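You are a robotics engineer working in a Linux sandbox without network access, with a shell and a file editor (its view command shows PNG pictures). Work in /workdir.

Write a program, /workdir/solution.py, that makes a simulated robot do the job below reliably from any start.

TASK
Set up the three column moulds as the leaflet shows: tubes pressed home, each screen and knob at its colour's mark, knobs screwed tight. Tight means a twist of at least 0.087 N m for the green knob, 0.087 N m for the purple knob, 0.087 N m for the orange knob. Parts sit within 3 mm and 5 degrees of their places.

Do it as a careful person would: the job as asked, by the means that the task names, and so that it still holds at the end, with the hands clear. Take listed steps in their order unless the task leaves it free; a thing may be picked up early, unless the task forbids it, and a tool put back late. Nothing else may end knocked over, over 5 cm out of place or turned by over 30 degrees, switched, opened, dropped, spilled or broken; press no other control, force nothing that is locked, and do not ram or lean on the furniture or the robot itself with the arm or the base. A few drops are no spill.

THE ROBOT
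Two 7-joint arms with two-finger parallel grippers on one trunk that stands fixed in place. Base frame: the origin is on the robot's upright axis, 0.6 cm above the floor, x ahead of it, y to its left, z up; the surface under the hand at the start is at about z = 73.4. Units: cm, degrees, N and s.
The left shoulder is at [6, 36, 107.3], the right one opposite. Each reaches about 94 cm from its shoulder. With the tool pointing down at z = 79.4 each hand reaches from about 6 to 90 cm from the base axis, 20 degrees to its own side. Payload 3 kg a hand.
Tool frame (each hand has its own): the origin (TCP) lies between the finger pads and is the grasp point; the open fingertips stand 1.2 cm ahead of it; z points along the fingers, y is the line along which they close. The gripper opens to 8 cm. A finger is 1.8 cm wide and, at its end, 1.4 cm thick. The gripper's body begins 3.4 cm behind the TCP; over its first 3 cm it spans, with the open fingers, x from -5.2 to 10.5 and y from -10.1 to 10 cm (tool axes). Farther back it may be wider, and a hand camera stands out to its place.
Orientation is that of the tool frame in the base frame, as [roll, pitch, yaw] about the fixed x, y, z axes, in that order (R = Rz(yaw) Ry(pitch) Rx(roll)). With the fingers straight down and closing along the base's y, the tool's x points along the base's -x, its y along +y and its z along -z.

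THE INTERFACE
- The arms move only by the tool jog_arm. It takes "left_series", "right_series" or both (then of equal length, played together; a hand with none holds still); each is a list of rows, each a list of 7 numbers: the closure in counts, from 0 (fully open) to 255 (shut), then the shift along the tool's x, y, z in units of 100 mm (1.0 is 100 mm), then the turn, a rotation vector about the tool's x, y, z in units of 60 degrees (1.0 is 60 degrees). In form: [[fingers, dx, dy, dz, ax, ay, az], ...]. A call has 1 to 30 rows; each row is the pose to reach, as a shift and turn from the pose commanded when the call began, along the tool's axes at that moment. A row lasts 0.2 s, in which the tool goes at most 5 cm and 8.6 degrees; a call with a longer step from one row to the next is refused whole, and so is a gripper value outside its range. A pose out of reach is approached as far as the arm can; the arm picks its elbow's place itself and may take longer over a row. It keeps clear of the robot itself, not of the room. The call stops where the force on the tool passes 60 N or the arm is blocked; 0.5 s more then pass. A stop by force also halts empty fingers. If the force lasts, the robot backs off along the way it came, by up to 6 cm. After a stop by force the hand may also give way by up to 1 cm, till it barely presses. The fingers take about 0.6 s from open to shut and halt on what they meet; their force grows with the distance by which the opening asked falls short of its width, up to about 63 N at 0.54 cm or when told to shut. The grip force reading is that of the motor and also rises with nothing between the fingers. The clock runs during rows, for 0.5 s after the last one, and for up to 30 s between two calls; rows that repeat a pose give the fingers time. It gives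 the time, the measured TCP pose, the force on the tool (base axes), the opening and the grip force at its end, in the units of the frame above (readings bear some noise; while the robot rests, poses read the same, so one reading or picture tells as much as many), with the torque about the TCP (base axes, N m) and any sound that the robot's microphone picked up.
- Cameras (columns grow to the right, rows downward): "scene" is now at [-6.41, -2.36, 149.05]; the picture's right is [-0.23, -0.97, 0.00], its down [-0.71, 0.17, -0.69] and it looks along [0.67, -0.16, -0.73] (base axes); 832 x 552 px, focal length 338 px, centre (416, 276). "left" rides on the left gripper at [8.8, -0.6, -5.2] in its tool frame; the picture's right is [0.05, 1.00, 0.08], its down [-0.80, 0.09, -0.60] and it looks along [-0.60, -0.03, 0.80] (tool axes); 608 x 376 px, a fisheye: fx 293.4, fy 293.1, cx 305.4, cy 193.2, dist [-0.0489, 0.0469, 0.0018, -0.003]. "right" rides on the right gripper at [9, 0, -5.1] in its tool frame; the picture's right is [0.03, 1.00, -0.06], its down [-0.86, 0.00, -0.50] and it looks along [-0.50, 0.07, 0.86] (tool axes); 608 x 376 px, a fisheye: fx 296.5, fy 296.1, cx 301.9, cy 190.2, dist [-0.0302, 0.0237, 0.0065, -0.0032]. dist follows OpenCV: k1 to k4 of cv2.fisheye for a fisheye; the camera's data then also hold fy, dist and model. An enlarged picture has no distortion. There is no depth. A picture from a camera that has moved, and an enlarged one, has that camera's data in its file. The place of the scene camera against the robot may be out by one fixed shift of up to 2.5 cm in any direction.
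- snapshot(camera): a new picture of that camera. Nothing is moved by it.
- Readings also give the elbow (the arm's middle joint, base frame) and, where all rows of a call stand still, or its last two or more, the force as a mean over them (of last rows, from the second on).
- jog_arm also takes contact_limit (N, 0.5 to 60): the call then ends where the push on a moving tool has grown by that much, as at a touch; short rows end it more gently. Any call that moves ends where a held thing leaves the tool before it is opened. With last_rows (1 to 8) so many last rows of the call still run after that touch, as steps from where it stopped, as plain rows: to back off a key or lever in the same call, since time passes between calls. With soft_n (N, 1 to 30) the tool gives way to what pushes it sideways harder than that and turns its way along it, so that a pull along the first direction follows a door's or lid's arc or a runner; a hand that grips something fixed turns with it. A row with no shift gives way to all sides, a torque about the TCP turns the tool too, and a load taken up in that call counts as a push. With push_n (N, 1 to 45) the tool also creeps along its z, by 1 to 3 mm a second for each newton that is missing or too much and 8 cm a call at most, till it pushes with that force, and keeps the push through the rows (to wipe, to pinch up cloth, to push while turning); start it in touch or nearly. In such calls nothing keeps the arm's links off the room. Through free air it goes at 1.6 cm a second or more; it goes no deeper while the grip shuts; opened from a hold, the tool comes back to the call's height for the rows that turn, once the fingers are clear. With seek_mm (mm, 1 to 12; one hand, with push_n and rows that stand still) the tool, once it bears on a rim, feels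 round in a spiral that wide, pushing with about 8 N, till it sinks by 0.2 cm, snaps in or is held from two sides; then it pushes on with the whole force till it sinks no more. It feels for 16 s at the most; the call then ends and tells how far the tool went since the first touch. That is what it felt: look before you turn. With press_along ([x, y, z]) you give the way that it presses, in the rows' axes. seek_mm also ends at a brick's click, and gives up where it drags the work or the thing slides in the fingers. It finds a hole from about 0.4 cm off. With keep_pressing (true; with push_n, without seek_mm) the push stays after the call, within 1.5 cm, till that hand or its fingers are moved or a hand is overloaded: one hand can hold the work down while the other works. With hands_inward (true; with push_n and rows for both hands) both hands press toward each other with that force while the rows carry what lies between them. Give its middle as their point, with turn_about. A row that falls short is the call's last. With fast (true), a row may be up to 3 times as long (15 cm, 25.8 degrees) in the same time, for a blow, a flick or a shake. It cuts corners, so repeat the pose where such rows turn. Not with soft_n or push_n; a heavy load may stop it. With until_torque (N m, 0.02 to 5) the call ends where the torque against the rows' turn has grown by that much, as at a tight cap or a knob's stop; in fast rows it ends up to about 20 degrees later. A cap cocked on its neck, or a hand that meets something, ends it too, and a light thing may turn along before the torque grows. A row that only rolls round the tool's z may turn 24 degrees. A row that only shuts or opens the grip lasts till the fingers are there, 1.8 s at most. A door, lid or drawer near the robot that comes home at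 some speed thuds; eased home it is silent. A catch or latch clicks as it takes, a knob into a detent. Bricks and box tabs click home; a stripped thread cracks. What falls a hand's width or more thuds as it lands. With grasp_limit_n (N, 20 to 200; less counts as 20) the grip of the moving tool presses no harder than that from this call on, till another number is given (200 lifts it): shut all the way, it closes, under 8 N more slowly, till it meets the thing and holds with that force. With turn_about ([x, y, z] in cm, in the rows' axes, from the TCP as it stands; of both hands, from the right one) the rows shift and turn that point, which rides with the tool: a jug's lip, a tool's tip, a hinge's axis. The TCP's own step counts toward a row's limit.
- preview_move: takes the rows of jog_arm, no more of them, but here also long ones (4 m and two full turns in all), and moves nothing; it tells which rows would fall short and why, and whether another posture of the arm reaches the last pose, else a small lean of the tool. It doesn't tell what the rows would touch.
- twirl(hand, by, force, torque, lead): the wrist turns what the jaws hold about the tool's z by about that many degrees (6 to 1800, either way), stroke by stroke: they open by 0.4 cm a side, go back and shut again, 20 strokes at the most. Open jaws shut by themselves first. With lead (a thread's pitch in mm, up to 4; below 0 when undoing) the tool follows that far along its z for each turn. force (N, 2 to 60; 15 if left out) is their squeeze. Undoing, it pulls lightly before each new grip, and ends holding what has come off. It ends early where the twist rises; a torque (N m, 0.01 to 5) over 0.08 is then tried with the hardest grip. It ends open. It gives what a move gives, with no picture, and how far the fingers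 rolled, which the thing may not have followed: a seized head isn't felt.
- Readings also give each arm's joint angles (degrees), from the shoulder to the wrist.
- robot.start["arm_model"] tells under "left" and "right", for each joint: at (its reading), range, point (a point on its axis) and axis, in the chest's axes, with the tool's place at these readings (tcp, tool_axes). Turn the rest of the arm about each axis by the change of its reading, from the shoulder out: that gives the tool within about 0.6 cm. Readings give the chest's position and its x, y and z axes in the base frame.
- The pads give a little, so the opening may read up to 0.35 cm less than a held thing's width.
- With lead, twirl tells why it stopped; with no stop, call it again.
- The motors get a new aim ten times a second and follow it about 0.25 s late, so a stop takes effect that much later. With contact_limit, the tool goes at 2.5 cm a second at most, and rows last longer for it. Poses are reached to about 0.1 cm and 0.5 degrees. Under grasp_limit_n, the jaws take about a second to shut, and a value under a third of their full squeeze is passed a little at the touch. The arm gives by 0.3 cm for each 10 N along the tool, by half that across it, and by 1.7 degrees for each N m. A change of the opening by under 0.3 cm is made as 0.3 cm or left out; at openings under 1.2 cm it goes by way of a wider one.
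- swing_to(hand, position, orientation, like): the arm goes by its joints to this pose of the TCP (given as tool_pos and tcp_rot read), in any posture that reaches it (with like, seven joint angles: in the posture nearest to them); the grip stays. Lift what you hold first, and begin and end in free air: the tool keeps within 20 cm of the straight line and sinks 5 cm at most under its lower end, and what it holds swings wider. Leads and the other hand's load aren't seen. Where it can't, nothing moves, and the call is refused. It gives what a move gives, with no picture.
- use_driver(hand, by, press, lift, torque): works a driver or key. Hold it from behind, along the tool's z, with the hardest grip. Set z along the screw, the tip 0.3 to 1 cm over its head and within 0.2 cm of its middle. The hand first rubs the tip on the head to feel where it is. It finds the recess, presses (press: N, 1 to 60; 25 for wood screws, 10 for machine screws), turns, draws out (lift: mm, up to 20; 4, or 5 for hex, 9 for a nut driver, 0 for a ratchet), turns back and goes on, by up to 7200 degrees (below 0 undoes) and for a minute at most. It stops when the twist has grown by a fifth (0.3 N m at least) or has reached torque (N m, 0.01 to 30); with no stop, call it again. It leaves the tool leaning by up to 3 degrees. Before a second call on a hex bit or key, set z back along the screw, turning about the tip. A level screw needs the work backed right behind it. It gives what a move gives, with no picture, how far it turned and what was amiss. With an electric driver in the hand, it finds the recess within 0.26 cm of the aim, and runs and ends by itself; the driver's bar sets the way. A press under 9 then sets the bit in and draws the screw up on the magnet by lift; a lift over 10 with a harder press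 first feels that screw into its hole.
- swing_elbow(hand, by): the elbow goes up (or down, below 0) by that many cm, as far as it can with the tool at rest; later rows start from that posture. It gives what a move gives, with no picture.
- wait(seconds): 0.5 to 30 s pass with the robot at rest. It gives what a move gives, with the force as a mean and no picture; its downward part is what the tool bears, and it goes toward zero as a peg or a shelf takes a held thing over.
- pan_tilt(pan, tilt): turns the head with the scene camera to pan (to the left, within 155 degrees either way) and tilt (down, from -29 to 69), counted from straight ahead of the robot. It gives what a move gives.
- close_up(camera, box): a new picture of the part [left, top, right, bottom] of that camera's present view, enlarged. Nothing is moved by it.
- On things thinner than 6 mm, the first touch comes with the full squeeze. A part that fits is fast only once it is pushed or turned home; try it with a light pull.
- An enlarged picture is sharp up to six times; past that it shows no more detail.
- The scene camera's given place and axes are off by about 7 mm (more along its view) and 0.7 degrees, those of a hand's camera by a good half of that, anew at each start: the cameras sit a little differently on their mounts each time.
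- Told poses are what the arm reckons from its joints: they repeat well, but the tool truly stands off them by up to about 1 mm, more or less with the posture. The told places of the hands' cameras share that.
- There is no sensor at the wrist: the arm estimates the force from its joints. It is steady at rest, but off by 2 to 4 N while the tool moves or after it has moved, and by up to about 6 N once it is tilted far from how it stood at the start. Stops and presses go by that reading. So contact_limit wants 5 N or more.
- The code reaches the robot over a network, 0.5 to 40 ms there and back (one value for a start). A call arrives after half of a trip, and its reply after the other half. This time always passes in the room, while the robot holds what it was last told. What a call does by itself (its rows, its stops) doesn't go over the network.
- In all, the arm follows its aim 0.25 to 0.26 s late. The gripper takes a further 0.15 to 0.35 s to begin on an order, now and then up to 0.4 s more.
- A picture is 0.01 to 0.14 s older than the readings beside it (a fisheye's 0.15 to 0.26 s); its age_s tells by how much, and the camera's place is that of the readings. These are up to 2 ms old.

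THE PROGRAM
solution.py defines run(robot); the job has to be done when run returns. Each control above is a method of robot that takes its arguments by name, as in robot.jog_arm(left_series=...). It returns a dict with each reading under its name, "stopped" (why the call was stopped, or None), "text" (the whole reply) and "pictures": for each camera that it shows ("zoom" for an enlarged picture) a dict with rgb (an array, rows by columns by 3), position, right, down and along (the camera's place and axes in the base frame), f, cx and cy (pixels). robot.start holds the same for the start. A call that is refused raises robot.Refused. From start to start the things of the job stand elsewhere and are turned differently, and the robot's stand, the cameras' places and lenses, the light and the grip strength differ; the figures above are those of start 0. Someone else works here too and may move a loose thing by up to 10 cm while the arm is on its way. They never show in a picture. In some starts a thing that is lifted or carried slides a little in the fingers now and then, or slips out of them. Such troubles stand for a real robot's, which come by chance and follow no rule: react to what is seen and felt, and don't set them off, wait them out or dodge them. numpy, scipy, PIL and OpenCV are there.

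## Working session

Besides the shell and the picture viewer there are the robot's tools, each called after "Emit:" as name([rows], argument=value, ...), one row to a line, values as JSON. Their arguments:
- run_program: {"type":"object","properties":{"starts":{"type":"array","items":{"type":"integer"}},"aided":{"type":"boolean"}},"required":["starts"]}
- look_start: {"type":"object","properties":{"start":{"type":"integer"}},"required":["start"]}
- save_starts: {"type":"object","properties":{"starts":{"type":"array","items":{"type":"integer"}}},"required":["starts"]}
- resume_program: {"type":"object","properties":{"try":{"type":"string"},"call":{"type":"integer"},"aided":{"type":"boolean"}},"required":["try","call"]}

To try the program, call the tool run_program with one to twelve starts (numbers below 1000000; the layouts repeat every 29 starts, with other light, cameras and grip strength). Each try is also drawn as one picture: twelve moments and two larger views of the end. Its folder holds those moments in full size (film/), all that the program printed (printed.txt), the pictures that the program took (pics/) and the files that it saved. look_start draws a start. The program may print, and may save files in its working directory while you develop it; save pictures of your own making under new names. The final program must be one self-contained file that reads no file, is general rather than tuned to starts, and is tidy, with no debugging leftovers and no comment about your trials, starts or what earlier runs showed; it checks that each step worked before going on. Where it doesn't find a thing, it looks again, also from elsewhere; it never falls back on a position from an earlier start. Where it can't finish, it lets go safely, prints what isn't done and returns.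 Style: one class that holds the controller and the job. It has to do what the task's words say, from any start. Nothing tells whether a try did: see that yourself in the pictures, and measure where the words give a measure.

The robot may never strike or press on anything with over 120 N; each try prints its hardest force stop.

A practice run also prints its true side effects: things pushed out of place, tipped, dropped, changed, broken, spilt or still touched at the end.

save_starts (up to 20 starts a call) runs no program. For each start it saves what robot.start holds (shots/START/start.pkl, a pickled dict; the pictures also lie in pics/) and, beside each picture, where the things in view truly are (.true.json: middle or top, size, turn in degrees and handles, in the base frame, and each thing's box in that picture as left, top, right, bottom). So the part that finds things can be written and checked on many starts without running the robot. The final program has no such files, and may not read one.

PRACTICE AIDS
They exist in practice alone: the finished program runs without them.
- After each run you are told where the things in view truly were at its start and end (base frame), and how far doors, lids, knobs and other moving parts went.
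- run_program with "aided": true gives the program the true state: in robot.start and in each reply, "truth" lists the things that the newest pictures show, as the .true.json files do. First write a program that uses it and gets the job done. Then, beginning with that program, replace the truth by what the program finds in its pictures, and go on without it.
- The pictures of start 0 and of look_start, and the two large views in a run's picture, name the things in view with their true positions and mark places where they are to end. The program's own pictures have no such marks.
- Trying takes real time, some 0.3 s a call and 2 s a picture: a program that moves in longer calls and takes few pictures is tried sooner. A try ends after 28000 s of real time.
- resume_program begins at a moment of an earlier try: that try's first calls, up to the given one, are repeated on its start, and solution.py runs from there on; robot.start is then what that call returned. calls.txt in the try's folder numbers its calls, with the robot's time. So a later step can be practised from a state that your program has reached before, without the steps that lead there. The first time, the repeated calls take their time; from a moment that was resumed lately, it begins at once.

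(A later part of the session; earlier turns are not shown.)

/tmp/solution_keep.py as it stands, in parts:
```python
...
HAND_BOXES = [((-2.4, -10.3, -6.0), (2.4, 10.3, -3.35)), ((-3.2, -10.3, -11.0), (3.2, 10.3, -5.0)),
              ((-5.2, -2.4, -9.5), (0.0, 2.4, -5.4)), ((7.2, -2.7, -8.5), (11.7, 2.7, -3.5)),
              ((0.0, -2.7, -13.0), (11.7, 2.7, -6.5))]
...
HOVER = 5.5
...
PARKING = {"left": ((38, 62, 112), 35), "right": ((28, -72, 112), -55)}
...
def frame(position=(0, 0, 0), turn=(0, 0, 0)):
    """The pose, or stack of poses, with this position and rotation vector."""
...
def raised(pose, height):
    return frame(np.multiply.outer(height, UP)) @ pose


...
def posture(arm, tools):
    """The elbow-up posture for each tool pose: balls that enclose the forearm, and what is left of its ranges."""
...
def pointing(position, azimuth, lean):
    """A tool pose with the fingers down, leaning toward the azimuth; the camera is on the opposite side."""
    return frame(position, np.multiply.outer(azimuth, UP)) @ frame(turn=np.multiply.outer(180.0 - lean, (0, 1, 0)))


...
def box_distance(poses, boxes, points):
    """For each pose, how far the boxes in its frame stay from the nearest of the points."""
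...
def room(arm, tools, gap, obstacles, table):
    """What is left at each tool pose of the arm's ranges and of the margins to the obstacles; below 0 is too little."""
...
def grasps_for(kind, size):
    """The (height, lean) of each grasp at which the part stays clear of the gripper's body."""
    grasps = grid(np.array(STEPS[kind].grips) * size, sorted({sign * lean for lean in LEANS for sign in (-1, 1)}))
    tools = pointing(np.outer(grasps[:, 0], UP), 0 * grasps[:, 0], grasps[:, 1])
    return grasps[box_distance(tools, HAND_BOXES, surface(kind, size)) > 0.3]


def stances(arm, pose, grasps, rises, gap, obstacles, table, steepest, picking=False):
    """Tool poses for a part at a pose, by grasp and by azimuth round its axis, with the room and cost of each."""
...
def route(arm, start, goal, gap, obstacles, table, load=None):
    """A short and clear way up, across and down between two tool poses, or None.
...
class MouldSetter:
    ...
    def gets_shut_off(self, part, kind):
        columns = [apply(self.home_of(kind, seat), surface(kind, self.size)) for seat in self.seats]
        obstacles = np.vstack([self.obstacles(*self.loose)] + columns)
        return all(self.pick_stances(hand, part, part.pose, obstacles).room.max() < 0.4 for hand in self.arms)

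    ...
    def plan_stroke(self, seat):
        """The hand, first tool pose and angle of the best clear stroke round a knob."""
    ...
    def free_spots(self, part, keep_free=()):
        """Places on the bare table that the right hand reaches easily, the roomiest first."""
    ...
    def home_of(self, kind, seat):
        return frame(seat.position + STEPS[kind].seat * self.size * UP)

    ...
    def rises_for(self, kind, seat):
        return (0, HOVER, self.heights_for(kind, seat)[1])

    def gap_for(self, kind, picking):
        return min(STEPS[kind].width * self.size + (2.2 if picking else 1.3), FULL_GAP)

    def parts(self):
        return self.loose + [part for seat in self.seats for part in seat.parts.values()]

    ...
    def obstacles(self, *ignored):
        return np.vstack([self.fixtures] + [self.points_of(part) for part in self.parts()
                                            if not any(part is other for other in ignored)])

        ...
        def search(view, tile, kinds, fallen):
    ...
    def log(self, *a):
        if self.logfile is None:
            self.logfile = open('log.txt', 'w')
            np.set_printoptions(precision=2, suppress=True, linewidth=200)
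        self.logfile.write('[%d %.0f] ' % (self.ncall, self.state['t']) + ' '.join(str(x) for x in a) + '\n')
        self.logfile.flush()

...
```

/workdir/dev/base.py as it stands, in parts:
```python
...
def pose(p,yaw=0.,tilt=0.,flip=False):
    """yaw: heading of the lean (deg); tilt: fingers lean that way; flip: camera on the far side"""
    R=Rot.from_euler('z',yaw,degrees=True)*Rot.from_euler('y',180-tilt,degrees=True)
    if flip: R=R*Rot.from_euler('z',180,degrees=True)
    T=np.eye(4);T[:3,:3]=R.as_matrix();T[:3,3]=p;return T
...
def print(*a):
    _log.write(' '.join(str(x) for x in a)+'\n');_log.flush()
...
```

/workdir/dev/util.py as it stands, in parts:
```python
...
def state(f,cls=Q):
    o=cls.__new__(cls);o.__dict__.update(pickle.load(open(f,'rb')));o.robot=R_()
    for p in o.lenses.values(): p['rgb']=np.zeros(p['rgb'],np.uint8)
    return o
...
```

Emit:
run_program(starts=[11], aided=true)

```text
start 11: the program ran to its end; ended at 3 s after 84 calls; force stops 0; side effects: none; picture: runs/016_start11/film.png
truly, at the start (base frame, cm): end cup middle [61.9, -1.4, 75.0], turned -67.0 degrees; green screen middle [57.1, -52.8, 81.9], turned -84.0 degrees; centring guide middle [59.7, -25.6, 74.7], turned -57.0 degrees; end cup middle [70.5, -44.1, 75.0], turned -118.0 degrees; purple screen middle [88.2, -48.5, 81.9], turned -104.0 degrees; centring guide middle [74.1, 2.4, 74.7], turned -63.0 degrees; end cup middle [80.4, -39.3, 75.0], turned -127.0 degrees; orange screen middle [72.3, -51.0, 81.9], turned -132.0 degrees; centring guide middle [61.8, -14.3, 74.7], turned -126.0 degrees; clear tube middle [62.2, 14.9, 79.4], turned -56.0 degrees; green knob middle [69.7, -31.3, 75.0], turned -70.0 degrees; clear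 tube middle [73.3, 11.0, 79.4], turned -77.0 degrees; purple knob middle [70.9, -14.9, 75.0], turned -71.0 degrees; clear tube middle [91.5, 11.6, 79.4], turned -99.0 degrees; orange knob middle [88.5, -3.6, 75.0], turned -125.0 degrees; cross divider middle [65.8, 57.8, 76.3], turned -90.0 degrees
truly, at the end (base frame, cm): end cup middle [61.9, -1.4, 75.0], turned -67.0 degrees; green screen middle [57.1, -52.8, 81.9], turned -84.0 degrees; centring guide middle [59.7, -25.6, 74.7], turned -57.0 degrees; end cup middle [70.5, -44.1, 75.0], turned -118.0 degrees; purple screen middle [88.2, -48.5, 81.9], turned -104.0 degrees; centring guide middle [74.1, 2.4, 74.7], turned -63.0 degrees; end cup middle [80.4, -39.3, 75.0], turned -127.0 degrees; orange screen middle [72.3, -51.0, 81.9], turned -132.0 degrees; centring guide middle [61.8, -14.3, 74.7], turned -126.0 degrees; clear tube middle [62.2, 14.9, 79.4], turned -56.0 degrees; green knob middle [69.7, -31.3, 75.0], turned -70.0 degrees; clear tube middle [73.3, 11.0, 79.4], turned -77.0 degrees; purple knob middle [70.9, -14.9, 75.0], turned -71.0 degrees; clear tube middle [91.5, 11.6, 79.4], turned -99.0 degrees; orange knob middle [88.5, -3.6, 75.0], turned -125.0 degrees; cross divider middle [65.8, 57.8, 76.3], turned -90.0 degrees
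nd 26.0 degrees', '-1.0:0.4 cm and 27.0 degrees']
right 21 45 1 ['0.8:5.2 cm and 0.0 degrees;', '0.5:5.5 cm and 0.0 degrees;', '0.3:2.5 cm and 9.0 degrees;', '0.1:0.1 cm and 4.0 degrees;', '-0.1:0.1 cm and 4.0 degrees;', '-0.4:0.3 cm and 3.0 degrees;', '-1.0:0.2 cm and 7.0 degrees;']
right 21 45 0 ['0.8:every row is i', '0.5:every row is i', '0.3:every row is i', '0.1:every row is i', '-0.1:every row is i', '-0.4:0.4 cm and 0.0 degrees;', '-1.0:1.1 cm and 0.0 degrees;']
right 21 0 0 ['0.8:every row is i', '0.5:every row is i', '0.3:every row is i', '0.1:every row is i', '-0.1:every row is i', '-0.4:0.4 cm and 0.0 degrees;', '-1.0:1.0 cm and 0.0 degrees;']
right -5 35 1 ['0.8:every row is i', '0.5:every row is i', '0.3:every row is i', '0.1:every row is i', '-0.1:every row is i', '-0.4:0.5 cm and 0.0 degrees;', '-1.0:1.1 cm and 0.0 degrees;']
right -5 45 1 ['0.8:every row is i', '0.5:every row is i', '0.3:every row is i', '0.1:every row is i', '-0.1:every row is i', '-0.4:0.5 cm and 0.0 degrees;', '-1.0:1.1 cm and 0.0 degrees;']
right -5 45 0 ['0.8:every row is i', '0.5:every row is i', '0.3:every row is i', '0.1:every row is i', '-0.1:every row is i', '-0.4:0.4 cm and 0.0 degrees;', '-1.0:1.1 cm and 0.0 degrees;']
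right -5 0 0 ['0.8:every row is i', '0.5:every row is i', '0.3:every row is i', '0.1:every row is i', '-0.1:every row is i', '-0.4:0.4 cm and 0.0 degrees;', '-1.0:1.0 cm and 0.0 degrees;']
left -22 35 1 ['0.8:0.4 cm and 20.0 degrees', '0.5:0.4 cm and 21.0 degrees', '0.3:0.5 cm and 20.0 degrees', '0.1:0.5 cm and 20.0 degrees', '-0.1:0.4 cm and 22.0 degrees', '-0.4:0.4 cm and 22.0 degrees', '-1.0:0.4 cm and 23.0 degrees']
left -22 45 1 ['0.8:5.1 cm and 0.0 degrees;', '0.5:5.4 cm and 0.0 degrees;', '0.3:5.7 cm and 0.0 degrees;', '0.1:5.9 cm and 0.0 degrees;', '-0.1:6.0 cm and 0.0 degrees;', '-0.4:3.1 cm and 8.0 degrees;', '-1.0:0.1 cm and 4.0 degrees;']
left -22 45 0 ['0.8:every row is i', '0.5:every row is i', '0.3:every row is i', '0.1:every row is i', '-0.1:every row is i', '-0.4:0.4 cm and 0.0 degrees;', '-1.0:1.1 cm and 0.0 degrees;']
left -22 0 0 ['0.8:every row is i', '0.5:every row is i', '0.3:every row is i', '0.1:every row is i', '-0.1:every row is i', '-0.4:0.4 cm and 0.0 degrees;', '-1.0:1.0 cm and 0.0 degrees;']
left hand would fall short: row 8 (row 8: the arm is stretched; short by 1.0 cm and 0.0 degrees; no clear posture reaches the last pose from here; it does with the tool turned by [-11.0, -28.0, 0.0] degrees about the base axes)
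```

```bash
cd /workdir && python3 build.py && cat > /tmp/t2.py <<'E'
import sys;sys.path.insert(0,'/workdir/dev')
from util import *
o=state('/workdir/runs/015_start15/state_0042.pkl');part=min(o.loose,key=lambda p:np.linalg.norm(p.pose[:2,3]-(86.8,2.5)))
print(o.gets_shut_off(part,'cup'),grasps_for('guide',o.size).tolist())
arm=o.arms['left'];obs=o.obstacles(part);gap=o.gap_for('guide',False)
for spot in o.free_spots(part)[:2]:
    st=stances(arm,frame(spot),np.array([[1.59,-35]]),o.rises_for('guide',None),gap,obs,o.table,60)
    print(spot,st.room[0])
    T=st.tools[0];P=posture(arm,T);print(' slack',P.slack,'\n roll',P.roll,'\n balls',cKDTree(obs).query(P.balls)[0].min(1),'\n hb',box_distance(T,HAND_BOXES,obs))
E
python3 /tmp/t2.py; cat > /tmp/t3.py <<'E'
import sys;sys.path.insert(0,'/workdir/dev')
from util import *
o=state(sorted(glob.glob('/workdir/runs/015_start17/state_*.pkl'))[-1])
seat=o.seats[0];k=o.loose.pop();k.pose=o.home_of('knob',seat);seat.parts['knob']=k
st=o.plan_stroke(seat);T=raised(st.tool,HOVER);arm=o.arms['right']
path=route(arm,T,pointing(*PARKING['right'],0),4,o.obstacles(),o.table)
P=posture(arm,path);print(np.c_[path[:,:3,3],P.slack,71.94-P.stretch,P.roll][::2])
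E
python3 /tmp/t3.py
```

```text
1362 lines
True [[1.5900691250662518, -135.0], [1.5900691250662518, -56.0], [1.5900691250662518, -45.0], [1.5900691250662518, -35.0], [1.5900691250662518, -25.0], [1.5900691250662518, -18.0], [1.5900691250662518, -12.0], [1.5900691250662518, -6.0], [1.5900691250662518, 0.0], [1.5900691250662518, 6.0], [1.5900691250662518, 12.0], [1.5900691250662518, 18.0], [1.5900691250662518, 25.0], [1.5900691250662518, 35.0], [1.5900691250662518, 45.0], [1.5900691250662518, 56.0], [1.5900691250662518, 135.0], [0.28060043383522093, -135.0], [0.28060043383522093, -125.0], [0.28060043383522093, -56.0], [0.28060043383522093, -45.0], [0.28060043383522093, -35.0], [0.28060043383522093, -25.0], [0.28060043383522093, -18.0], [0.28060043383522093, -12.0], [0.28060043383522093, -6.0], [0.28060043383522093, 0.0], [0.28060043383522093, 6.0], [0.28060043383522093, 12.0], [0.28060043383522093, 18.0], [0.28060043383522093, 25.0], [0.28060043383522093, 35.0], [0.28060043383522093, 45.0], [0.28060043383522093, 56.0], [0.28060043383522093, 125.0], [0.28060043383522093, 135.0]]
[59.69 -4.91 74.81] [ -7.96  -7.96  -7.96  -7.96  -7.96  -7.96  -7.96  -7.96  -7.96  -7.96  -7.96  -9.39 -15.93  -9.39  -7.96  -7.96  -7.96  -7.96  -7.96  -7.96  -7.96  -7.96  -7.96  -7.96]
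 slack [ -1.28  -0.87   0.31   2.16   2.32   2.1    1.86   1.6    1.32   0.86  -0.99  -4.39 -10.93  -4.39  -0.99   0.86   1.32   1.6    1.86   2.1    2.32   2.16   0.31  -0.87] 
 roll [ -45.    -59.53  -71.57  -81.93  -91.12  -99.39 -106.99 -114.15 -121.05 -127.55 -130.39 -111.91  -45.     21.91   40.39   37.55   31.05   24.15   16.99    9.39    1.12   -8.07  -18.43  -30.47] 
 balls [11.95 12.2  11.99 11.81 11.02 10.26  9.78  9.68  9.8  10.16 10.9  11.93 13.1  14.33 15.51 16.59 16.01 14.64 13.29 12.08 11.17 10.65 10.62 11.07] 
 hb [2.15 1.2  0.69 0.46 1.04 1.2  1.02 1.36 1.07 1.47 1.14 0.59 0.48 1.16 2.73 3.24 1.58 0.61 1.63 3.56 2.9  1.95 1.84 2.36]
[ 65.34 -10.13  74.81] [-13.89 -13.47 -12.27 -10.36  -7.96  -7.96  -7.96  -7.96  -7.96  -7.96  -7.96  -8.    -7.96  -7.96  -7.96  -7.96  -7.96  -7.96  -7.96  -7.96  -7.96 -10.36 -12.27 -13.47]
 slack [-8.89 -8.47 -7.27 -5.36 -2.91 -0.09  1.98  1.81  1.65  1.2  -0.44 -3.    0.63  0.07  0.7   1.54  1.65  1.81  1.98 -0.09 -2.91 -5.36 -7.27 -8.47] 
 roll [ -45.    -59.91  -74.3   -87.86 -100.56 -110.   -116.09 -123.77 -132.33 -142.42 -155.56 -175.97  135.     85.97   65.56   52.42   42.33   33.77   26.09   20.     10.56   -2.14  -15.7   -30.09] 
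 balls [10.58 10.51 10.52 10.5  10.51 10.62 10.85 11.1  11.43 11.19 11.5  12.29 13.38 13.7  12.77 11.84 10.97 10.25  9.79  9.67  9.67  9.88 10.35 10.82] 
 hb [0.73 1.04 0.5  1.13 1.09 1.14 1.07 1.07 1.14 1.11 1.15 1.61 2.29 1.58 1.5  0.47 0.48 0.85 0.58 0.55 0.51 0.51 0.84 0.49]
[[ 76.95  -7.8  100.39   3.2   67.89 -12.32]
 [ 72.87 -13.15 101.36   3.2   62.73  -4.69]
 [ 68.79 -18.5  102.33   3.21  57.83   2.75]
 [ 64.71 -23.85 103.3    3.23  53.28   9.79]
 [ 60.63 -29.2  104.26   3.24  49.15  16.25]
 [ 56.55 -34.55 105.23   3.26  45.55  21.99]
 [ 52.47 -39.9  106.2    3.28  42.57  26.85]
 [ 48.4  -45.25 107.16   3.3   40.33  30.72]
 [ 44.32 -50.6  108.13   3.32  38.91  33.61]
 [ 40.24 -55.95 109.1    3.35  38.37  35.69]
 [ 36.16 -61.3  110.07   3.37  38.73  37.36]
 [ 32.08 -66.65 111.03   3.39  39.94  39.12]
 [ 28.   -72.   112.     3.4   41.95  41.43]]
```

```bash
cd /workdir && tail -8 runs/015_start17/calls.txt; grep -h "out of reach" runs/01[45]*/log.txt | cut -c1-220; grep stroke runs/015_start17/log.txt; ls runs/015_start17/film; sed -n 14,20p runs/015_start6/calls.txt
```

```text
772 1281.1 s jog_arm
773 1282.1 s jog_arm
774 1283.2 s jog_arm
775 1284.1 s jog_arm
776 1285.1 s jog_arm
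777 1286.2 s jog_arm
778 1288.2 s jog_arm
779 1289.2 s jog_arm
[779 1289]    > right hand out of reach, approached as far as the arm can: row 1 (row 1: joint 4 at its end (1 is at the shoulder); short by 1.3 cm and 2.0 degrees)
[17 28]    > right hand out of reach, approached as far as the arm can: row 5 (row 5: the arm is stretched; short by 0.7 cm and 1.0 degrees)
[397 595] stroke right 270 [-0. -0. -1.]
[514 792] stroke right 270 [-0. -0. -1.]
[631 989] stroke right 150 [-0.01  0.1  -0.99]
00_0s.png
01_52s.png
02_84s.png
03_139s.png
04_196s.png
05_312s.png
06_432s.png
07_627s.png
08_736s.png
09_907s.png
10_1061s.png
11_1289s.png
14 24.7 s jog_arm
15 25.7 s wait
16 25.7 s close_up
17 28.4 s jog_arm
18 29.4 s wait
19 29.4 s close_up
20 32.8 s jog_arm
```

```bash
cd /workdir && ls runs | tr '\n' ' ' | cut -c1-600; echo; grep -n "grasp_limit\|def grip\|def shut\|grip(" runs/008_start0/solution.py | head; grep -n -B7 -A2 "left the tool" runs/00[78]_start0/printed.txt | cut -c1-230 | head -50
```

```text
002_start1 003_start1 004_start0 005_start0 005_start1 005_start12 005_start18 005_start2 005_start3 005_start4 005_start5 005_start6 005_start7 005_start8 005_start9 006_start0 007_start0 008_start0 009_start0 010_start0 011_start0 012_start0 013_start0 013_start10 013_start2 014_start2 015_start0 015_start1 015_start10 015_start11 015_start13 015_start14 015_start15 015_start17 015_start19 015_start6 015_start7 015_start8 016_start11 

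79:        d.fingers(h,0,grasp_limit_n=g);d.show(h,'shut');d.move(h,pose([*xy,lift],yaw),step=2);d.show(h,'lift');d.move(h,pose([*S,lift]),step=2);d.show(h,'carry')
87:    d.fingers(h,0,n=3,grasp_limit_n=200)
```

```bash
cd /workdir && grep -v "stops so far" runs/015_start7/log.txt | sed 's/  */ /g; s/ M \[[^]]*\]//; s/ q \[.*//' | cut -c1-160 | awk '/MOVE tube/{n++} n==1' | head -30; echo; grep -h "in hand" runs/015_start*/log.txt runs/014*/log.txt | sed 's/  */ /g; s/\[ /[/g' | python3 -c "
import sys,re,numpy as np
np.set_printoptions(precision=2,suppress=True,linewidth=200)
R=[]
for l in sys.stdin:
    m=re.search(r'sup (\S+) vis (\S+) d \[(.*?)\] turn \[(.*?)\]',l)
    R.append([float(m[1]),float(m[2])]+[float(x) for x in m[3].split()]+[float(x) for x in m[4].split()])
R=np.array(R);print(len(R));print(np.percentile(R,[0,5,50,95,100],axis=0))"; grep -c thud runs/01[45]*/log.txt
```

```text
[134 193] MOVE tube None right -> green cost 0.1 [ 50.51 -57.92 84.43] tilt 0 roll -15 => [ 77.22 -16.29 86.51] tilt 0 roll -15
[138 203] examine tube sup 0.94 vis 1.00 d [-0.01 0.14 -0.02] turn [-0. -0. 0.]
[143 210] gripped 4.96 [50.47, -57.76, 84.32] F [-0.3, -1.3, -0.4] gap 4.95
[147 216] in hand sup 0.61 vis 0.68 d [ 0.02 -0.07 -0.17] turn [ 0.3 -0.79 -0. ]
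[147 216] mouth cup sup 0.92 vis 0.70 d [ 0.01 -0.02 -0. ] turn [ 0. -0. 0.] seat [0.07 0.02 1.58]
[151 223] lowered 0.31 [77.45, -16.2, 86.55] F [-0.9, 0.4, -1.6] gap 4.95
[153 224] press [77.45, -16.2, 86.54] F [-2.9, -0.2, 3.5] gap 4.95
[154 225] press [77.46, -16.19, 86.53] F [-4.7, -0.7, 8.3] gap 4.95
[155 226] press [77.49, -16.18, 86.53] F [-6.6, -1.3, 12.7] gap 4.95
[156 227] press [77.5, -16.13, 86.52] F [-4.9, -1.8, 16.8] gap 4.95
[157 228] press [77.58, -16.09, 86.47] F [-4.2, -1.6, 20.9] gap 4.95
[158 229] press [77.65, -16.08, 86.48] F [-5.6, -1.8, 24.6] gap 4.95
[159 230] press [77.66, -16.07, 86.48] F [-5.6, -1.5, 29.2] gap 4.95
[160 231] press [77.68, -16.06, 86.48] F [-7.6, -2.0, 34.0] gap 4.95
[161 232] press [77.69, -16.03, 86.47] F [-9.9, -3.4, 39.1] gap 4.95
[162 233] > heard: snap
[162 233] press [77.58, -16.03, 85.09] F [-9.1, -1.8, 23.2] gap 4.95
[163 234] press [77.59, -16.03, 85.09] F [-12.1, -1.9, 28.6] gap 4.95
[168 238] examine tube sup 0.58 vis 0.86 d [0.09 0.21 0.19] turn [-0.14 0.39 -0. ] seat [0.32 0.29 1.13]
[168 238] SETBACK the tube did not stay where it was put
[179 245] SURVEY missing set() tube [ 68.3 -58.8] 0.79; tube [86.2 3. ] 0.65; tube [ 70.9 -21.6] 0.62 FALLEN [0.12 0.99 0. ]; green screen [76.9 7. ] 0.81; guid

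205
[[ 0.5   0.43 -1.77 -0.13 -0.32 -0.56 -7.95 -0.18]
 [ 0.69  0.6  -0.08 -0.06 -0.11 -0.27 -0.48 -0.04]
 [ 0.89  0.82 -0.01  0.   -0.02  0.01  0.08  0.  ]
 [ 0.98  0.93  0.06  0.08  0.13  0.2   0.66  0.03]
 [ 1.    0.94  0.26  0.13  0.39  0.57  2.94  0.18]]
runs/014_start2/log.txt:0
runs/015_start0/log.txt:0
runs/015_start1/log.txt:0
runs/015_start10/log.txt:0
runs/015_start11/log.txt:0
runs/015_start13/log.txt:0
runs/015_start14/log.txt:0
runs/015_start15/log.txt:0
runs/015_start17/log.txt:0
runs/015_start19/log.txt:0
runs/015_start6/log.txt:0
runs/015_start7/log.txt:0
runs/015_start8/log.txt:0
```

```bash
cd /workdir && sed -n 68,100p runs/008_start0/solution.py | cut -c1-260; grep -n -i -B4 -A1 "left the\|thud" runs/00[78]_start0/*.txt | cut -c1-220 | head -30; grep -H "in hand" runs/015_start*/log.txt runs/014*/log.txt | sed 's/  */ /g; s/\[ /[/g' | python3 -c "
import sys,re
for l in sys.stdin:
    m=re.search(r'd \[(.*?)\] turn \[(.*?)\]',l)
    if max(abs(float(x)) for x in m[1].split())>0.2 or max(abs(float(x)) for x in m[2].split())>1.2: print(l.strip()[5:])"
```

```text
Dev.show=_show
def goto(d,h,G,**kw):
    rows=d.rows(h,G,**kw)
    if len(rows)>27: d.move(h,G);rows=d.rows(h,G)
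    d.jog(h,rows+rows[-1:]*2)
    if np.linalg.norm(d.T(h)[:3,3]-G[:3,3])>0.03: d.jog(h,d.rows(h,G)*2)
def run(robot):
    d=Dev(robot);h='right';z0=73.4;S=np.array([78.285,-17.349])
    d.move('left',pose([38,62,112],yaw=35))
    def pick(xy,gz,yaw,gap,lift,g=40):
        d.fingers(h,gap,n=2);d.move(h,pose([*xy,100],yaw));goto(d,h,pose([*xy,z0+gz+3],yaw),step=3);goto(d,h,pose([*xy,z0+gz],yaw),step=1)
        d.fingers(h,0,grasp_limit_n=g);d.show(h,'shut');d.move(h,pose([*xy,lift],yaw),step=2);d.show(h,'lift');d.move(h,pose([*S,lift]),step=2);d.show(h,'carry')
    def look(z,r=5): handzoom(d,h,np.array([*S,z0+z]),r)
    pick((60.78,7.40),2.4,90,6.8,98)
    goto(d,h,pose([*S,z0+2.4+3]));d.show(h,'over');look(3)
    d.shift(h,[0,0,-2],step=0.2,contact_limit=6);d.show(h,'cup');d.fingers(h,7,n=2);d.move(h,pose([*S,98]));look(3)
    pick((56.1,17.28),10,0,7,102,g=40)
    goto(d,h,pose([*S,z0+10+4.8]));d.show(h,'over');look(4)
    d.shift(h,[0,0,-3.5],step=0.2,contact_limit=6);d.show(h,'tube')
    d.fingers(h,0,n=3,grasp_limit_n=200)
    for k in range(12):
        d.shift(h,[0,0,-0.3],step=0.15);d.show(h,'push')
        if d.st['right_ft_force'][2]>42: break
    d.jog(h,[[255,0,0,-0.1,0,0,0]]);d.show(h,'relax')
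    d.fingers(h,7,n=2);d.move(h,pose([*S,98]));look(6,9)
    pick((57.835,-50.924),14.3,0,4,106)
    goto(d,h,pose([*S,z0+14.3+14.2]));d.show(h,'over');look(14)
    d.shift(h,[0,0,-13],step=0.5,contact_limit=6);d.show(h,'screen');d.fingers(h,3,n=2);d.move(h,pose([*S,98]));look(6,9)
    pick((55.066,-34.517),1.85,0,7.5,98)
    goto(d,h,pose([*S,z0+1.85+18.6]));d.show(h,'over');look(18)
    d.shift(h,[0,0,-6.3],step=0.2,contact_limit=6);d.show(h,'guide');look(15);d.fingers(h,7,n=2);look(15);d.move(h,pose([*S,98]));look(15)
    pick((65.8,-15.6),2.2,-45,5,98)
    goto(d,h,pose([*S,z0+2.2+19.2]));d.show(h,'over');look(19,3)
runs/008_start0/log.txt-4-[24.0] over [78.28, -17.35, 78.75] [-180.0, 0.1, 179.6] F [-0.4, -0.6, -0.4] M [-0.04, 0.15, 0.09] gap 5.74 34.4 
runs/008_start0/log.txt-5-[26.6] cup [78.29, -17.37, 77.42] [-180.0, 0.0, 179.6] F [0.5, -0.3, -0.2] M [-0.02, 0.22, 0.12] gap 5.74 34.7 ["stopped in row 10 (right hand): the force on the tool changed by as much as was a
runs/008_start0/log.txt-6-[39.3] shut [56.13, 17.28, 83.43] [179.7, 0.1, 179.9] F [0.7, -0.5, 0.7] M [-0.03, 0.24, -0.02] gap 5.02 37.4 
runs/008_start0/log.txt-7-[41.8] lift [56.07, 17.32, 101.99] [-179.9, 0.0, 179.9] F [-0.3, -0.7, -0.3] M [-0.09, -0.02, 0.1] gap 5.02 37.9 
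runs/008_start0/log.txt:8:[43.9] carry [63.88, 5.22, 102.07] [179.9, 0.0, 180.0] F [0.4, -0.7, 0.3] M [0.09, 0.13, -0.02] gap 3.84 0.0 ['heard: thud', 'stopped in row 8 (right hand): the held thing left the tool; the com
runs/008_start0/log.txt-9-[46.4] over [78.29, -17.37, 88.2] [-179.9, -0.1, 180.0] F [0.5, 0.0, -0.5] M [-0.1, 0.12, 0.12] gap 0.0 47.5 
015_start11/log.txt:[166 249] in hand sup 0.64 vis 0.69 d [0.26 -0.02 -0.32] turn [0.12 2.94 -0.08]
015_start11/log.txt:[214 320] in hand sup 0.83 vis 0.80 d [-0.02 0.05 0.04] turn [-0.02 1.57 -0.01]
015_start13/log.txt:[286 420] in hand sup 0.80 vis 0.80 d [0.02 0.04 -0.16] turn [-0.01 2.1 -0.02]
015_start14/log.txt:[154 226] in hand sup 0.82 vis 0.81 d [0.04 -0.07 0.01] turn [0.3 1.4 -0.13]
015_start14/log.txt:[335 499] in hand sup 0.89 vis 0.92 d [0.14 -0.03 0.35] turn [0.04 1.43 -0.01]
015_start15/log.txt:[189 287] in hand sup 0.80 vis 0.68 d [0.07 0. -0.26] turn [0.05 -0.13 0. ]
015_start17/log.txt:[257 377] in hand sup 0.72 vis 0.80 d [0.02 -0.07 0.02] turn [0.11 2.04 0.01]
015_start7/log.txt:[313 449] in hand sup 0.50 vis 0.71 d [-1.77 -0.13 0.39] turn [0.57 -7.95 -0.03]
015_start8/log.txt:[316 488] in hand sup 0.78 vis 0.83 d [-0.11 0.05 0.24] turn [-0.09 -0.88 0.01]
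014_start2/log.txt:[213 319] in hand sup 0.77 vis 0.82 d [0.15 0.03 -0.27] turn [-0.03 0.09 0. ]
```

```bash
cd /workdir && cat > tools/mz.py <<'E'
import sys,re,glob,numpy as np
for f in sorted(glob.glob(f'/workdir/runs/{sys.argv[1]}_start*/log.txt')):
    out='';m0=0
    for l in open(f):
        m=re.search(r'M \[(.*?)\]',l);mz=float(m[1].split(',')[2]) if m else 0
        if 'stroke' in l: out+='\n   '
        if 'regrip' in l: m0=mz
        if 'turned' in l: out+='%s%.2f(%.2f) '%('*' if 'turned 15' not in l else '',mz-m0,mz)
        if 'tops' in l: out+=l.split('tops')[1].strip().split()[-1].strip(']')+'| '
    print(f.split('/')[-2],'snaps',open(f).read().count('snap'),out)
E
python3 tools/mz.py 015
```

```text
015_start0 snaps 3 
   0.07(0.15) -0.10(0.11) 0.05(0.10) 0.20(0.26) 0.07(0.21) 0.03(0.23) -0.04(0.16) -0.03(0.12) 0.05(0.19) 0.17(0.30) *0.30(0.44) 20.17| 
   0.17(0.21) -0.14(0.05) 0.03(0.17) -0.04(0.15) 0.03(0.14) 0.07(0.14) 0.02(0.13) -0.05(0.15) 0.06(0.24) 0.07(0.13) *0.16(0.33) 20.14| 
   -0.16(0.05) -0.09(0.04) -0.02(0.13) -0.07(0.09) -0.08(0.09) -0.04(0.05) -0.06(0.09) 0.01(0.11) 0.14(0.15) 0.15(0.23) *0.16(0.31) 20.17| 
015_start1 snaps 3 
   0.00(-0.03) 0.16(0.04) -0.23(-0.13) 0.02(0.04) 0.11(0.02) 0.03(0.07) -0.06(-0.06) -0.04(-0.02) -0.06(0.01) 0.12(0.09) *0.00(0.06) | 
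015_start10 snaps 3 
   -0.10(0.02) -0.11(0.02) 0.00(0.00) 0.10(0.18) -0.10(-0.07) 0.03(0.10) -0.05(0.05) -0.02(0.22) 0.14(0.22) 0.00(0.05) *0.12(0.20) 20.06| 
   -0.09(0.07) 0.13(0.10) 0.12(0.08) -0.06(-0.02) 0.26(0.22) -0.05(-0.08) 0.23(0.08) -0.17(-0.03) -0.21(-0.07) 0.00(0.07) *0.24(0.37) 20.05| 
   -0.16(0.07) 0.03(0.08) 0.00(0.13) 0.00(0.12) 0.23(0.20) 0.29(0.19) -0.02(0.01) -0.02(0.07) -0.07(0.04) 0.10(0.13) -0.02(0.03) 0.19(0.23) 0.05(0.19) 0.18(0.09) -0.11(0.01) 0.04(0.20) 0.01(0.17) 0.05(0.11) 0.13(0.19) 0.27(0.23) 0.06(0.18) 0.04(0.08) 0.05(0.12) 0.04(0.07) 0.10(0.21) 0.17(0.24) 0.15(0.20) 0.10(0.13) -0.02(0.14) -0.06(-0.01) 0.13(0.20) 0.22(0.21) 0.04(0.11) *0.19(0.21) *0.20(0.28) *0.18(0.33) *0.31(0.37) 20.05| 
015_start11 snaps 3 
   -0.10(-0.01) 0.00(0.02) -0.02(0.07) -0.01(0.06) 0.02(0.13) 0.09(0.05) 0.07(0.09) 0.08(0.14) -0.08(0.03) 0.00(0.11) *0.16(0.29) 20.07| 
   0.02(0.10) -0.16(0.01) 0.02(0.11) -0.04(0.06) -0.02(0.01) -0.04(0.05) 0.06(0.03) 0.06(0.14) -0.18(0.05) -0.14(-0.01) *0.14(0.33) 20.07| 
015_start13 snaps 3 
   -0.04(-0.01) 0.05(0.02) 0.04(-0.02) -0.10(-0.08) 0.11(0.04) 0.00(0.05) 0.04(-0.02) 0.01(0.00) -0.01(-0.05) 0.11(0.05) *-0.06(0.06) 20.18| 
   0.17(0.03) -0.01(-0.10) 0.08(-0.06) 0.18(0.06) -0.05(-0.08) 0.08(0.07) 0.03(-0.02) 0.15(0.11) 0.03(-0.03) -0.10(-0.08) *0.18(0.23) 20.15| 
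   0.18(0.15) 0.08(0.01) 0.05(0.04) -0.10(-0.04) 0.04(0.11) 0.05(0.03) 0.02(-0.04) 0.21(0.11) 0.11(0.11) 0.13(0.09) *0.09(0.22) 20.17| 
015_start14 snaps 3 
   0.03(0.07) -0.17(-0.12) 0.06(-0.04) 0.14(0.10) -0.08(-0.05) 0.07(0.08) -0.06(-0.07) 0.02(0.00) 0.02(-0.02) -0.06(-0.02) *0.30(0.21) 20.13| 
   -0.06(-0.12) -0.04(-0.07) 0.06(-0.05) 0.08(-0.07) 0.10(-0.04) -0.08(-0.11) -0.04(-0.11) 0.07(-0.05) -0.02(-0.06) 0.14(0.02) *0.16(0.07) | 
   -0.18(-0.11) -0.13(-0.08) 0.01(-0.08) 0.05(-0.03) 0.04(-0.07) -0.01(-0.08) -0.01(-0.04) 0.04(-0.10) -0.11(-0.08) 0.03(-0.05) -0.13(-0.14) 0.00(-0.06) -0.01(-0.01) 0.06(-0.03) -0.02(-0.05) 0.15(0.00) -0.03(-0.13) 0.02(-0.03) 0.13(-0.02) 0.08(0.01) 0.09(-0.05) 0.04(-0.06) -0.11(-0.09) -0.02(-0.07) 0.02(-0.04) -0.03(-0.06) -0.04(0.01) 0.10(-0.02) 0.01(0.03) 0.18(0.05) 0.04(0.03) 0.21(0.05) 0.08(0.02) *0.20(0.14) *0.25(0.13) *0.14(0.11) *0.14(0.07) | 
015_start15 snaps 3 
   -0.08(-0.03) -0.06(-0.11) -0.22(-0.15) 0.12(0.02) -0.01(0.01) 0.03(0.03) 0.09(0.01) -0.10(-0.04) 0.22(0.09) 0.03(0.05) *0.16(0.07) 20.14| 
   -0.15(-0.10) 0.03(-0.02) -0.06(-0.07) -0.06(-0.02) 0.01(-0.02) -0.05(-0.11) -0.01(0.04) 0.07(-0.02) 0.01(-0.10) 0.03(-0.04) *0.26(0.20) 20.15| 
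015_start17 snaps 3 
   -0.09(-0.01) -0.05(-0.10) 0.00(0.01) -0.07(-0.05) 0.00(-0.02) 0.17(0.13) -0.02(-0.02) 0.06(0.07) 0.05(0.04) 0.13(0.06) *0.14(0.16) | 
   -0.12(0.02) 0.24(0.14) 0.07(0.02) -0.12(-0.05) 0.01(-0.03) 0.20(0.05) -0.10(-0.06) 0.05(0.05) 0.03(0.05) 0.16(0.08) *0.23(0.10) | 
   -0.20(-0.09) 0.02(-0.04) 0.19(0.13) -0.10(-0.13) 0.04(0.02) 0.09(0.01) -0.03(-0.02) 0.03(0.07) -0.11(-0.08) 0.00(-0.02) 0.12(0.05) 0.04(0.02) 0.09(-0.03) 0.09(-0.03) -0.01(-0.02) 0.16(0.09) -0.09(-0.01) *0.11(0.18) *0.33(0.21) 20.09| 
015_start19 snaps 3 
   0.09(0.01) 0.06(0.02) 0.00(-0.08) 0.01(-0.10) 0.15(-0.05) -0.02(-0.17) -0.03(-0.14) -0.02(-0.04) 0.08(0.00) -0.05(-0.09) *0.05(0.00) 20.19| 
   0.05(-0.05) -0.16(-0.17) 0.17(0.01) 0.19(-0.01) 0.07(0.00) -0.14(-0.23) 0.13(0.02) 0.09(-0.04) -0.04(-0.06) 0.13(-0.02) *0.11(0.14) 20.19| 
   -0.19(-0.12) 0.04(-0.09) -0.12(-0.15) 0.09(0.00) 0.03(0.02) 0.06(-0.07) 0.03(-0.10) -0.02(-0.03) 0.02(0.00) 0.09(0.05) -0.02(0.02) -0.14(-0.15) 0.03(-0.02) 0.05(0.00) 0.03(0.01) 0.02(-0.01) -0.03(-0.04) 0.01(-0.03) 0.00(-0.03) 0.06(0.05) 0.00(-0.04) *0.06(-0.01) *0.12(0.06) *0.16(0.17) 20.17| 
015_start6 snaps 0 
015_start7 snaps 1 N| N| N| N| N| N| N| N| N| N| N| N| N| N| N| N| N| N| N| N| N| N| N| N| N| N| N| N| N| N| N| N| N| N| N| N| N| N| N| N| N| N| N| N| N| N| N| N| N| N| N| N| N| N| N| N| N| N| N| N| N| N| N| N| N| N| N| N| N| N| N| N| N| N| N| N| N| N| N| N| N| N| N| N| N| N| N| N| N| N| N| N| N| N| N| N| N| N| N| N| N| N| N| N| N| N| N| N| N| N| N| N| N| N| N| N| N| N| N| N| N| N| N| N| N| N| N| N| N| N| N| N| N| N| N| N| N| N| N| N| N| N| N| N| N| N| N| N| N| N| N| N| N| N| N| N| N| N| N| N| N| N| N| N| N| N| N| N| N| N| N| N| N| N| N| N| N| N| N| N| N| N| N| N| N| N| N| N| N| N| N| N| N| N| N| N| N| N| N| N| N| N| N| N| N| N| N| N| N|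 N| N| N| N| N| N| N| N| N| N| N| N| N| N| N| N| N| N| N| N| N| N| N| N| N| N| 
015_start8 snaps 3 
   0.03(0.23) 0.10(0.22) 0.02(0.08) 0.04(0.18) -0.10(-0.07) 0.09(0.10) 0.13(0.24) 0.00(0.08) -0.01(0.06) 0.05(0.12) *0.07(0.27) 20.17| 
   0.19(0.27) -0.03(0.11) 0.04(0.16) 0.16(0.18) 0.01(0.14) 0.00(0.15) 0.16(0.27) 0.00(0.01) 0.09(0.26) -0.15(0.03) 0.18(0.25) 0.12(0.17) 0.01(0.20) 0.14(0.13) 0.08(0.05) 0.27(0.27) 0.26(0.28) *0.05(0.33) *0.22(0.28) 20.15| 
   -0.08(0.06) 0.03(0.19) -0.13(0.08) 0.08(0.18) -0.12(0.04) -0.06(0.05) 0.12(0.17) 0.00(0.10) -0.11(0.13) -0.18(0.00) -0.21(-0.01) -0.06(0.09) -0.04(0.10) -0.07(0.06) -0.06(0.15) -0.01(0.12) -0.10(0.11) -0.05(0.07) -0.28(-0.01) -0.01(0.04) -0.18(0.04) -0.07(0.08) -0.03(0.14) 0.04(0.19) 0.12(0.14) -0.04(0.09) -0.10(0.02) -0.29(0.04) 0.05(0.13) -0.17(-0.01) -0.19(0.01) 0.02(0.20) -0.04(0.02) *0.06(0.27) *0.24(0.39) *0.30(0.33) *0.06(0.30) 20.11| 
```

```bash
cd /workdir && ls shots/0 shots/0/pics; python3 - <<'E'
import json,glob
f=glob.glob('/workdir/shots/0/**/*scene.true.json',recursive=True)[0]
d=json.load(open(f));print(type(d), list(d)[:5] if isinstance(d,dict) else len(d))
L=d if isinstance(d,list) else d.get('things',d)
for t in L:
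    if any(k in str(t) for k in('guide','green')): print(str(t)[:330])
E
ls runs/015_start0/film
```

```text
shots/0:
pics
start.pkl

shots/0/pics:
000_left.json
000_left.png
000_left.true.json
000_right.json
000_right.png
000_right.true.json
000_scene.json
000_scene.png
000_scene.true.json
<class 'dict'> ['time_s', 'things']
{'name': 'green screen', 'centre': [82.6, -47.1, 81.7], 'size': [4.3, 4.3, 16.6], 'yaw': -81.0, 'tilt': 0, 'foot_top_z': [73.4, 90.0], 'box': [476, 179, 490, 225]}
{'name': 'centring guide', 'centre': [55.0, -34.5, 74.4], 'size': [5.8, 5.8, 2.0], 'yaw': -122.0, 'tilt': 0, 'foot_top_z': [73.4, 75.4], 'box': [465, 272, 486, 290]}
{'name': 'centring guide', 'centre': [74.8, -43.3, 74.4], 'size': [5.8, 5.8, 2.0], 'yaw': -104.0, 'tilt': 0, 'foot_top_z': [73.4, 75.4], 'box': [471, 228, 489, 242]}
{'name': 'centring guide', 'centre': [93.2, -41.0, 74.4], 'size': [5.8, 5.8, 2.0], 'yaw': -120.0, 'tilt': 0, 'foot_top_z': [73.4, 75.4], 'box': [449, 199, 464, 211]}
{'name': 'green knob', 'centre': [62.0, -19.5, 74.7], 'size': [2.8, 2.8, 2.5], 'yaw': -64.0, 'tilt': 0, 'foot_top_z': [73.4, 75.9], 'box': [415, 265, 425, 276]}
00_0s.png
01_36s.png
02_87s.png
03_129s.png
04_184s.png
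05_292s.png
06_406s.png
07_622s.png
08_728s.png
09_853s.png
10_1057s.png
11_1207s.png
```

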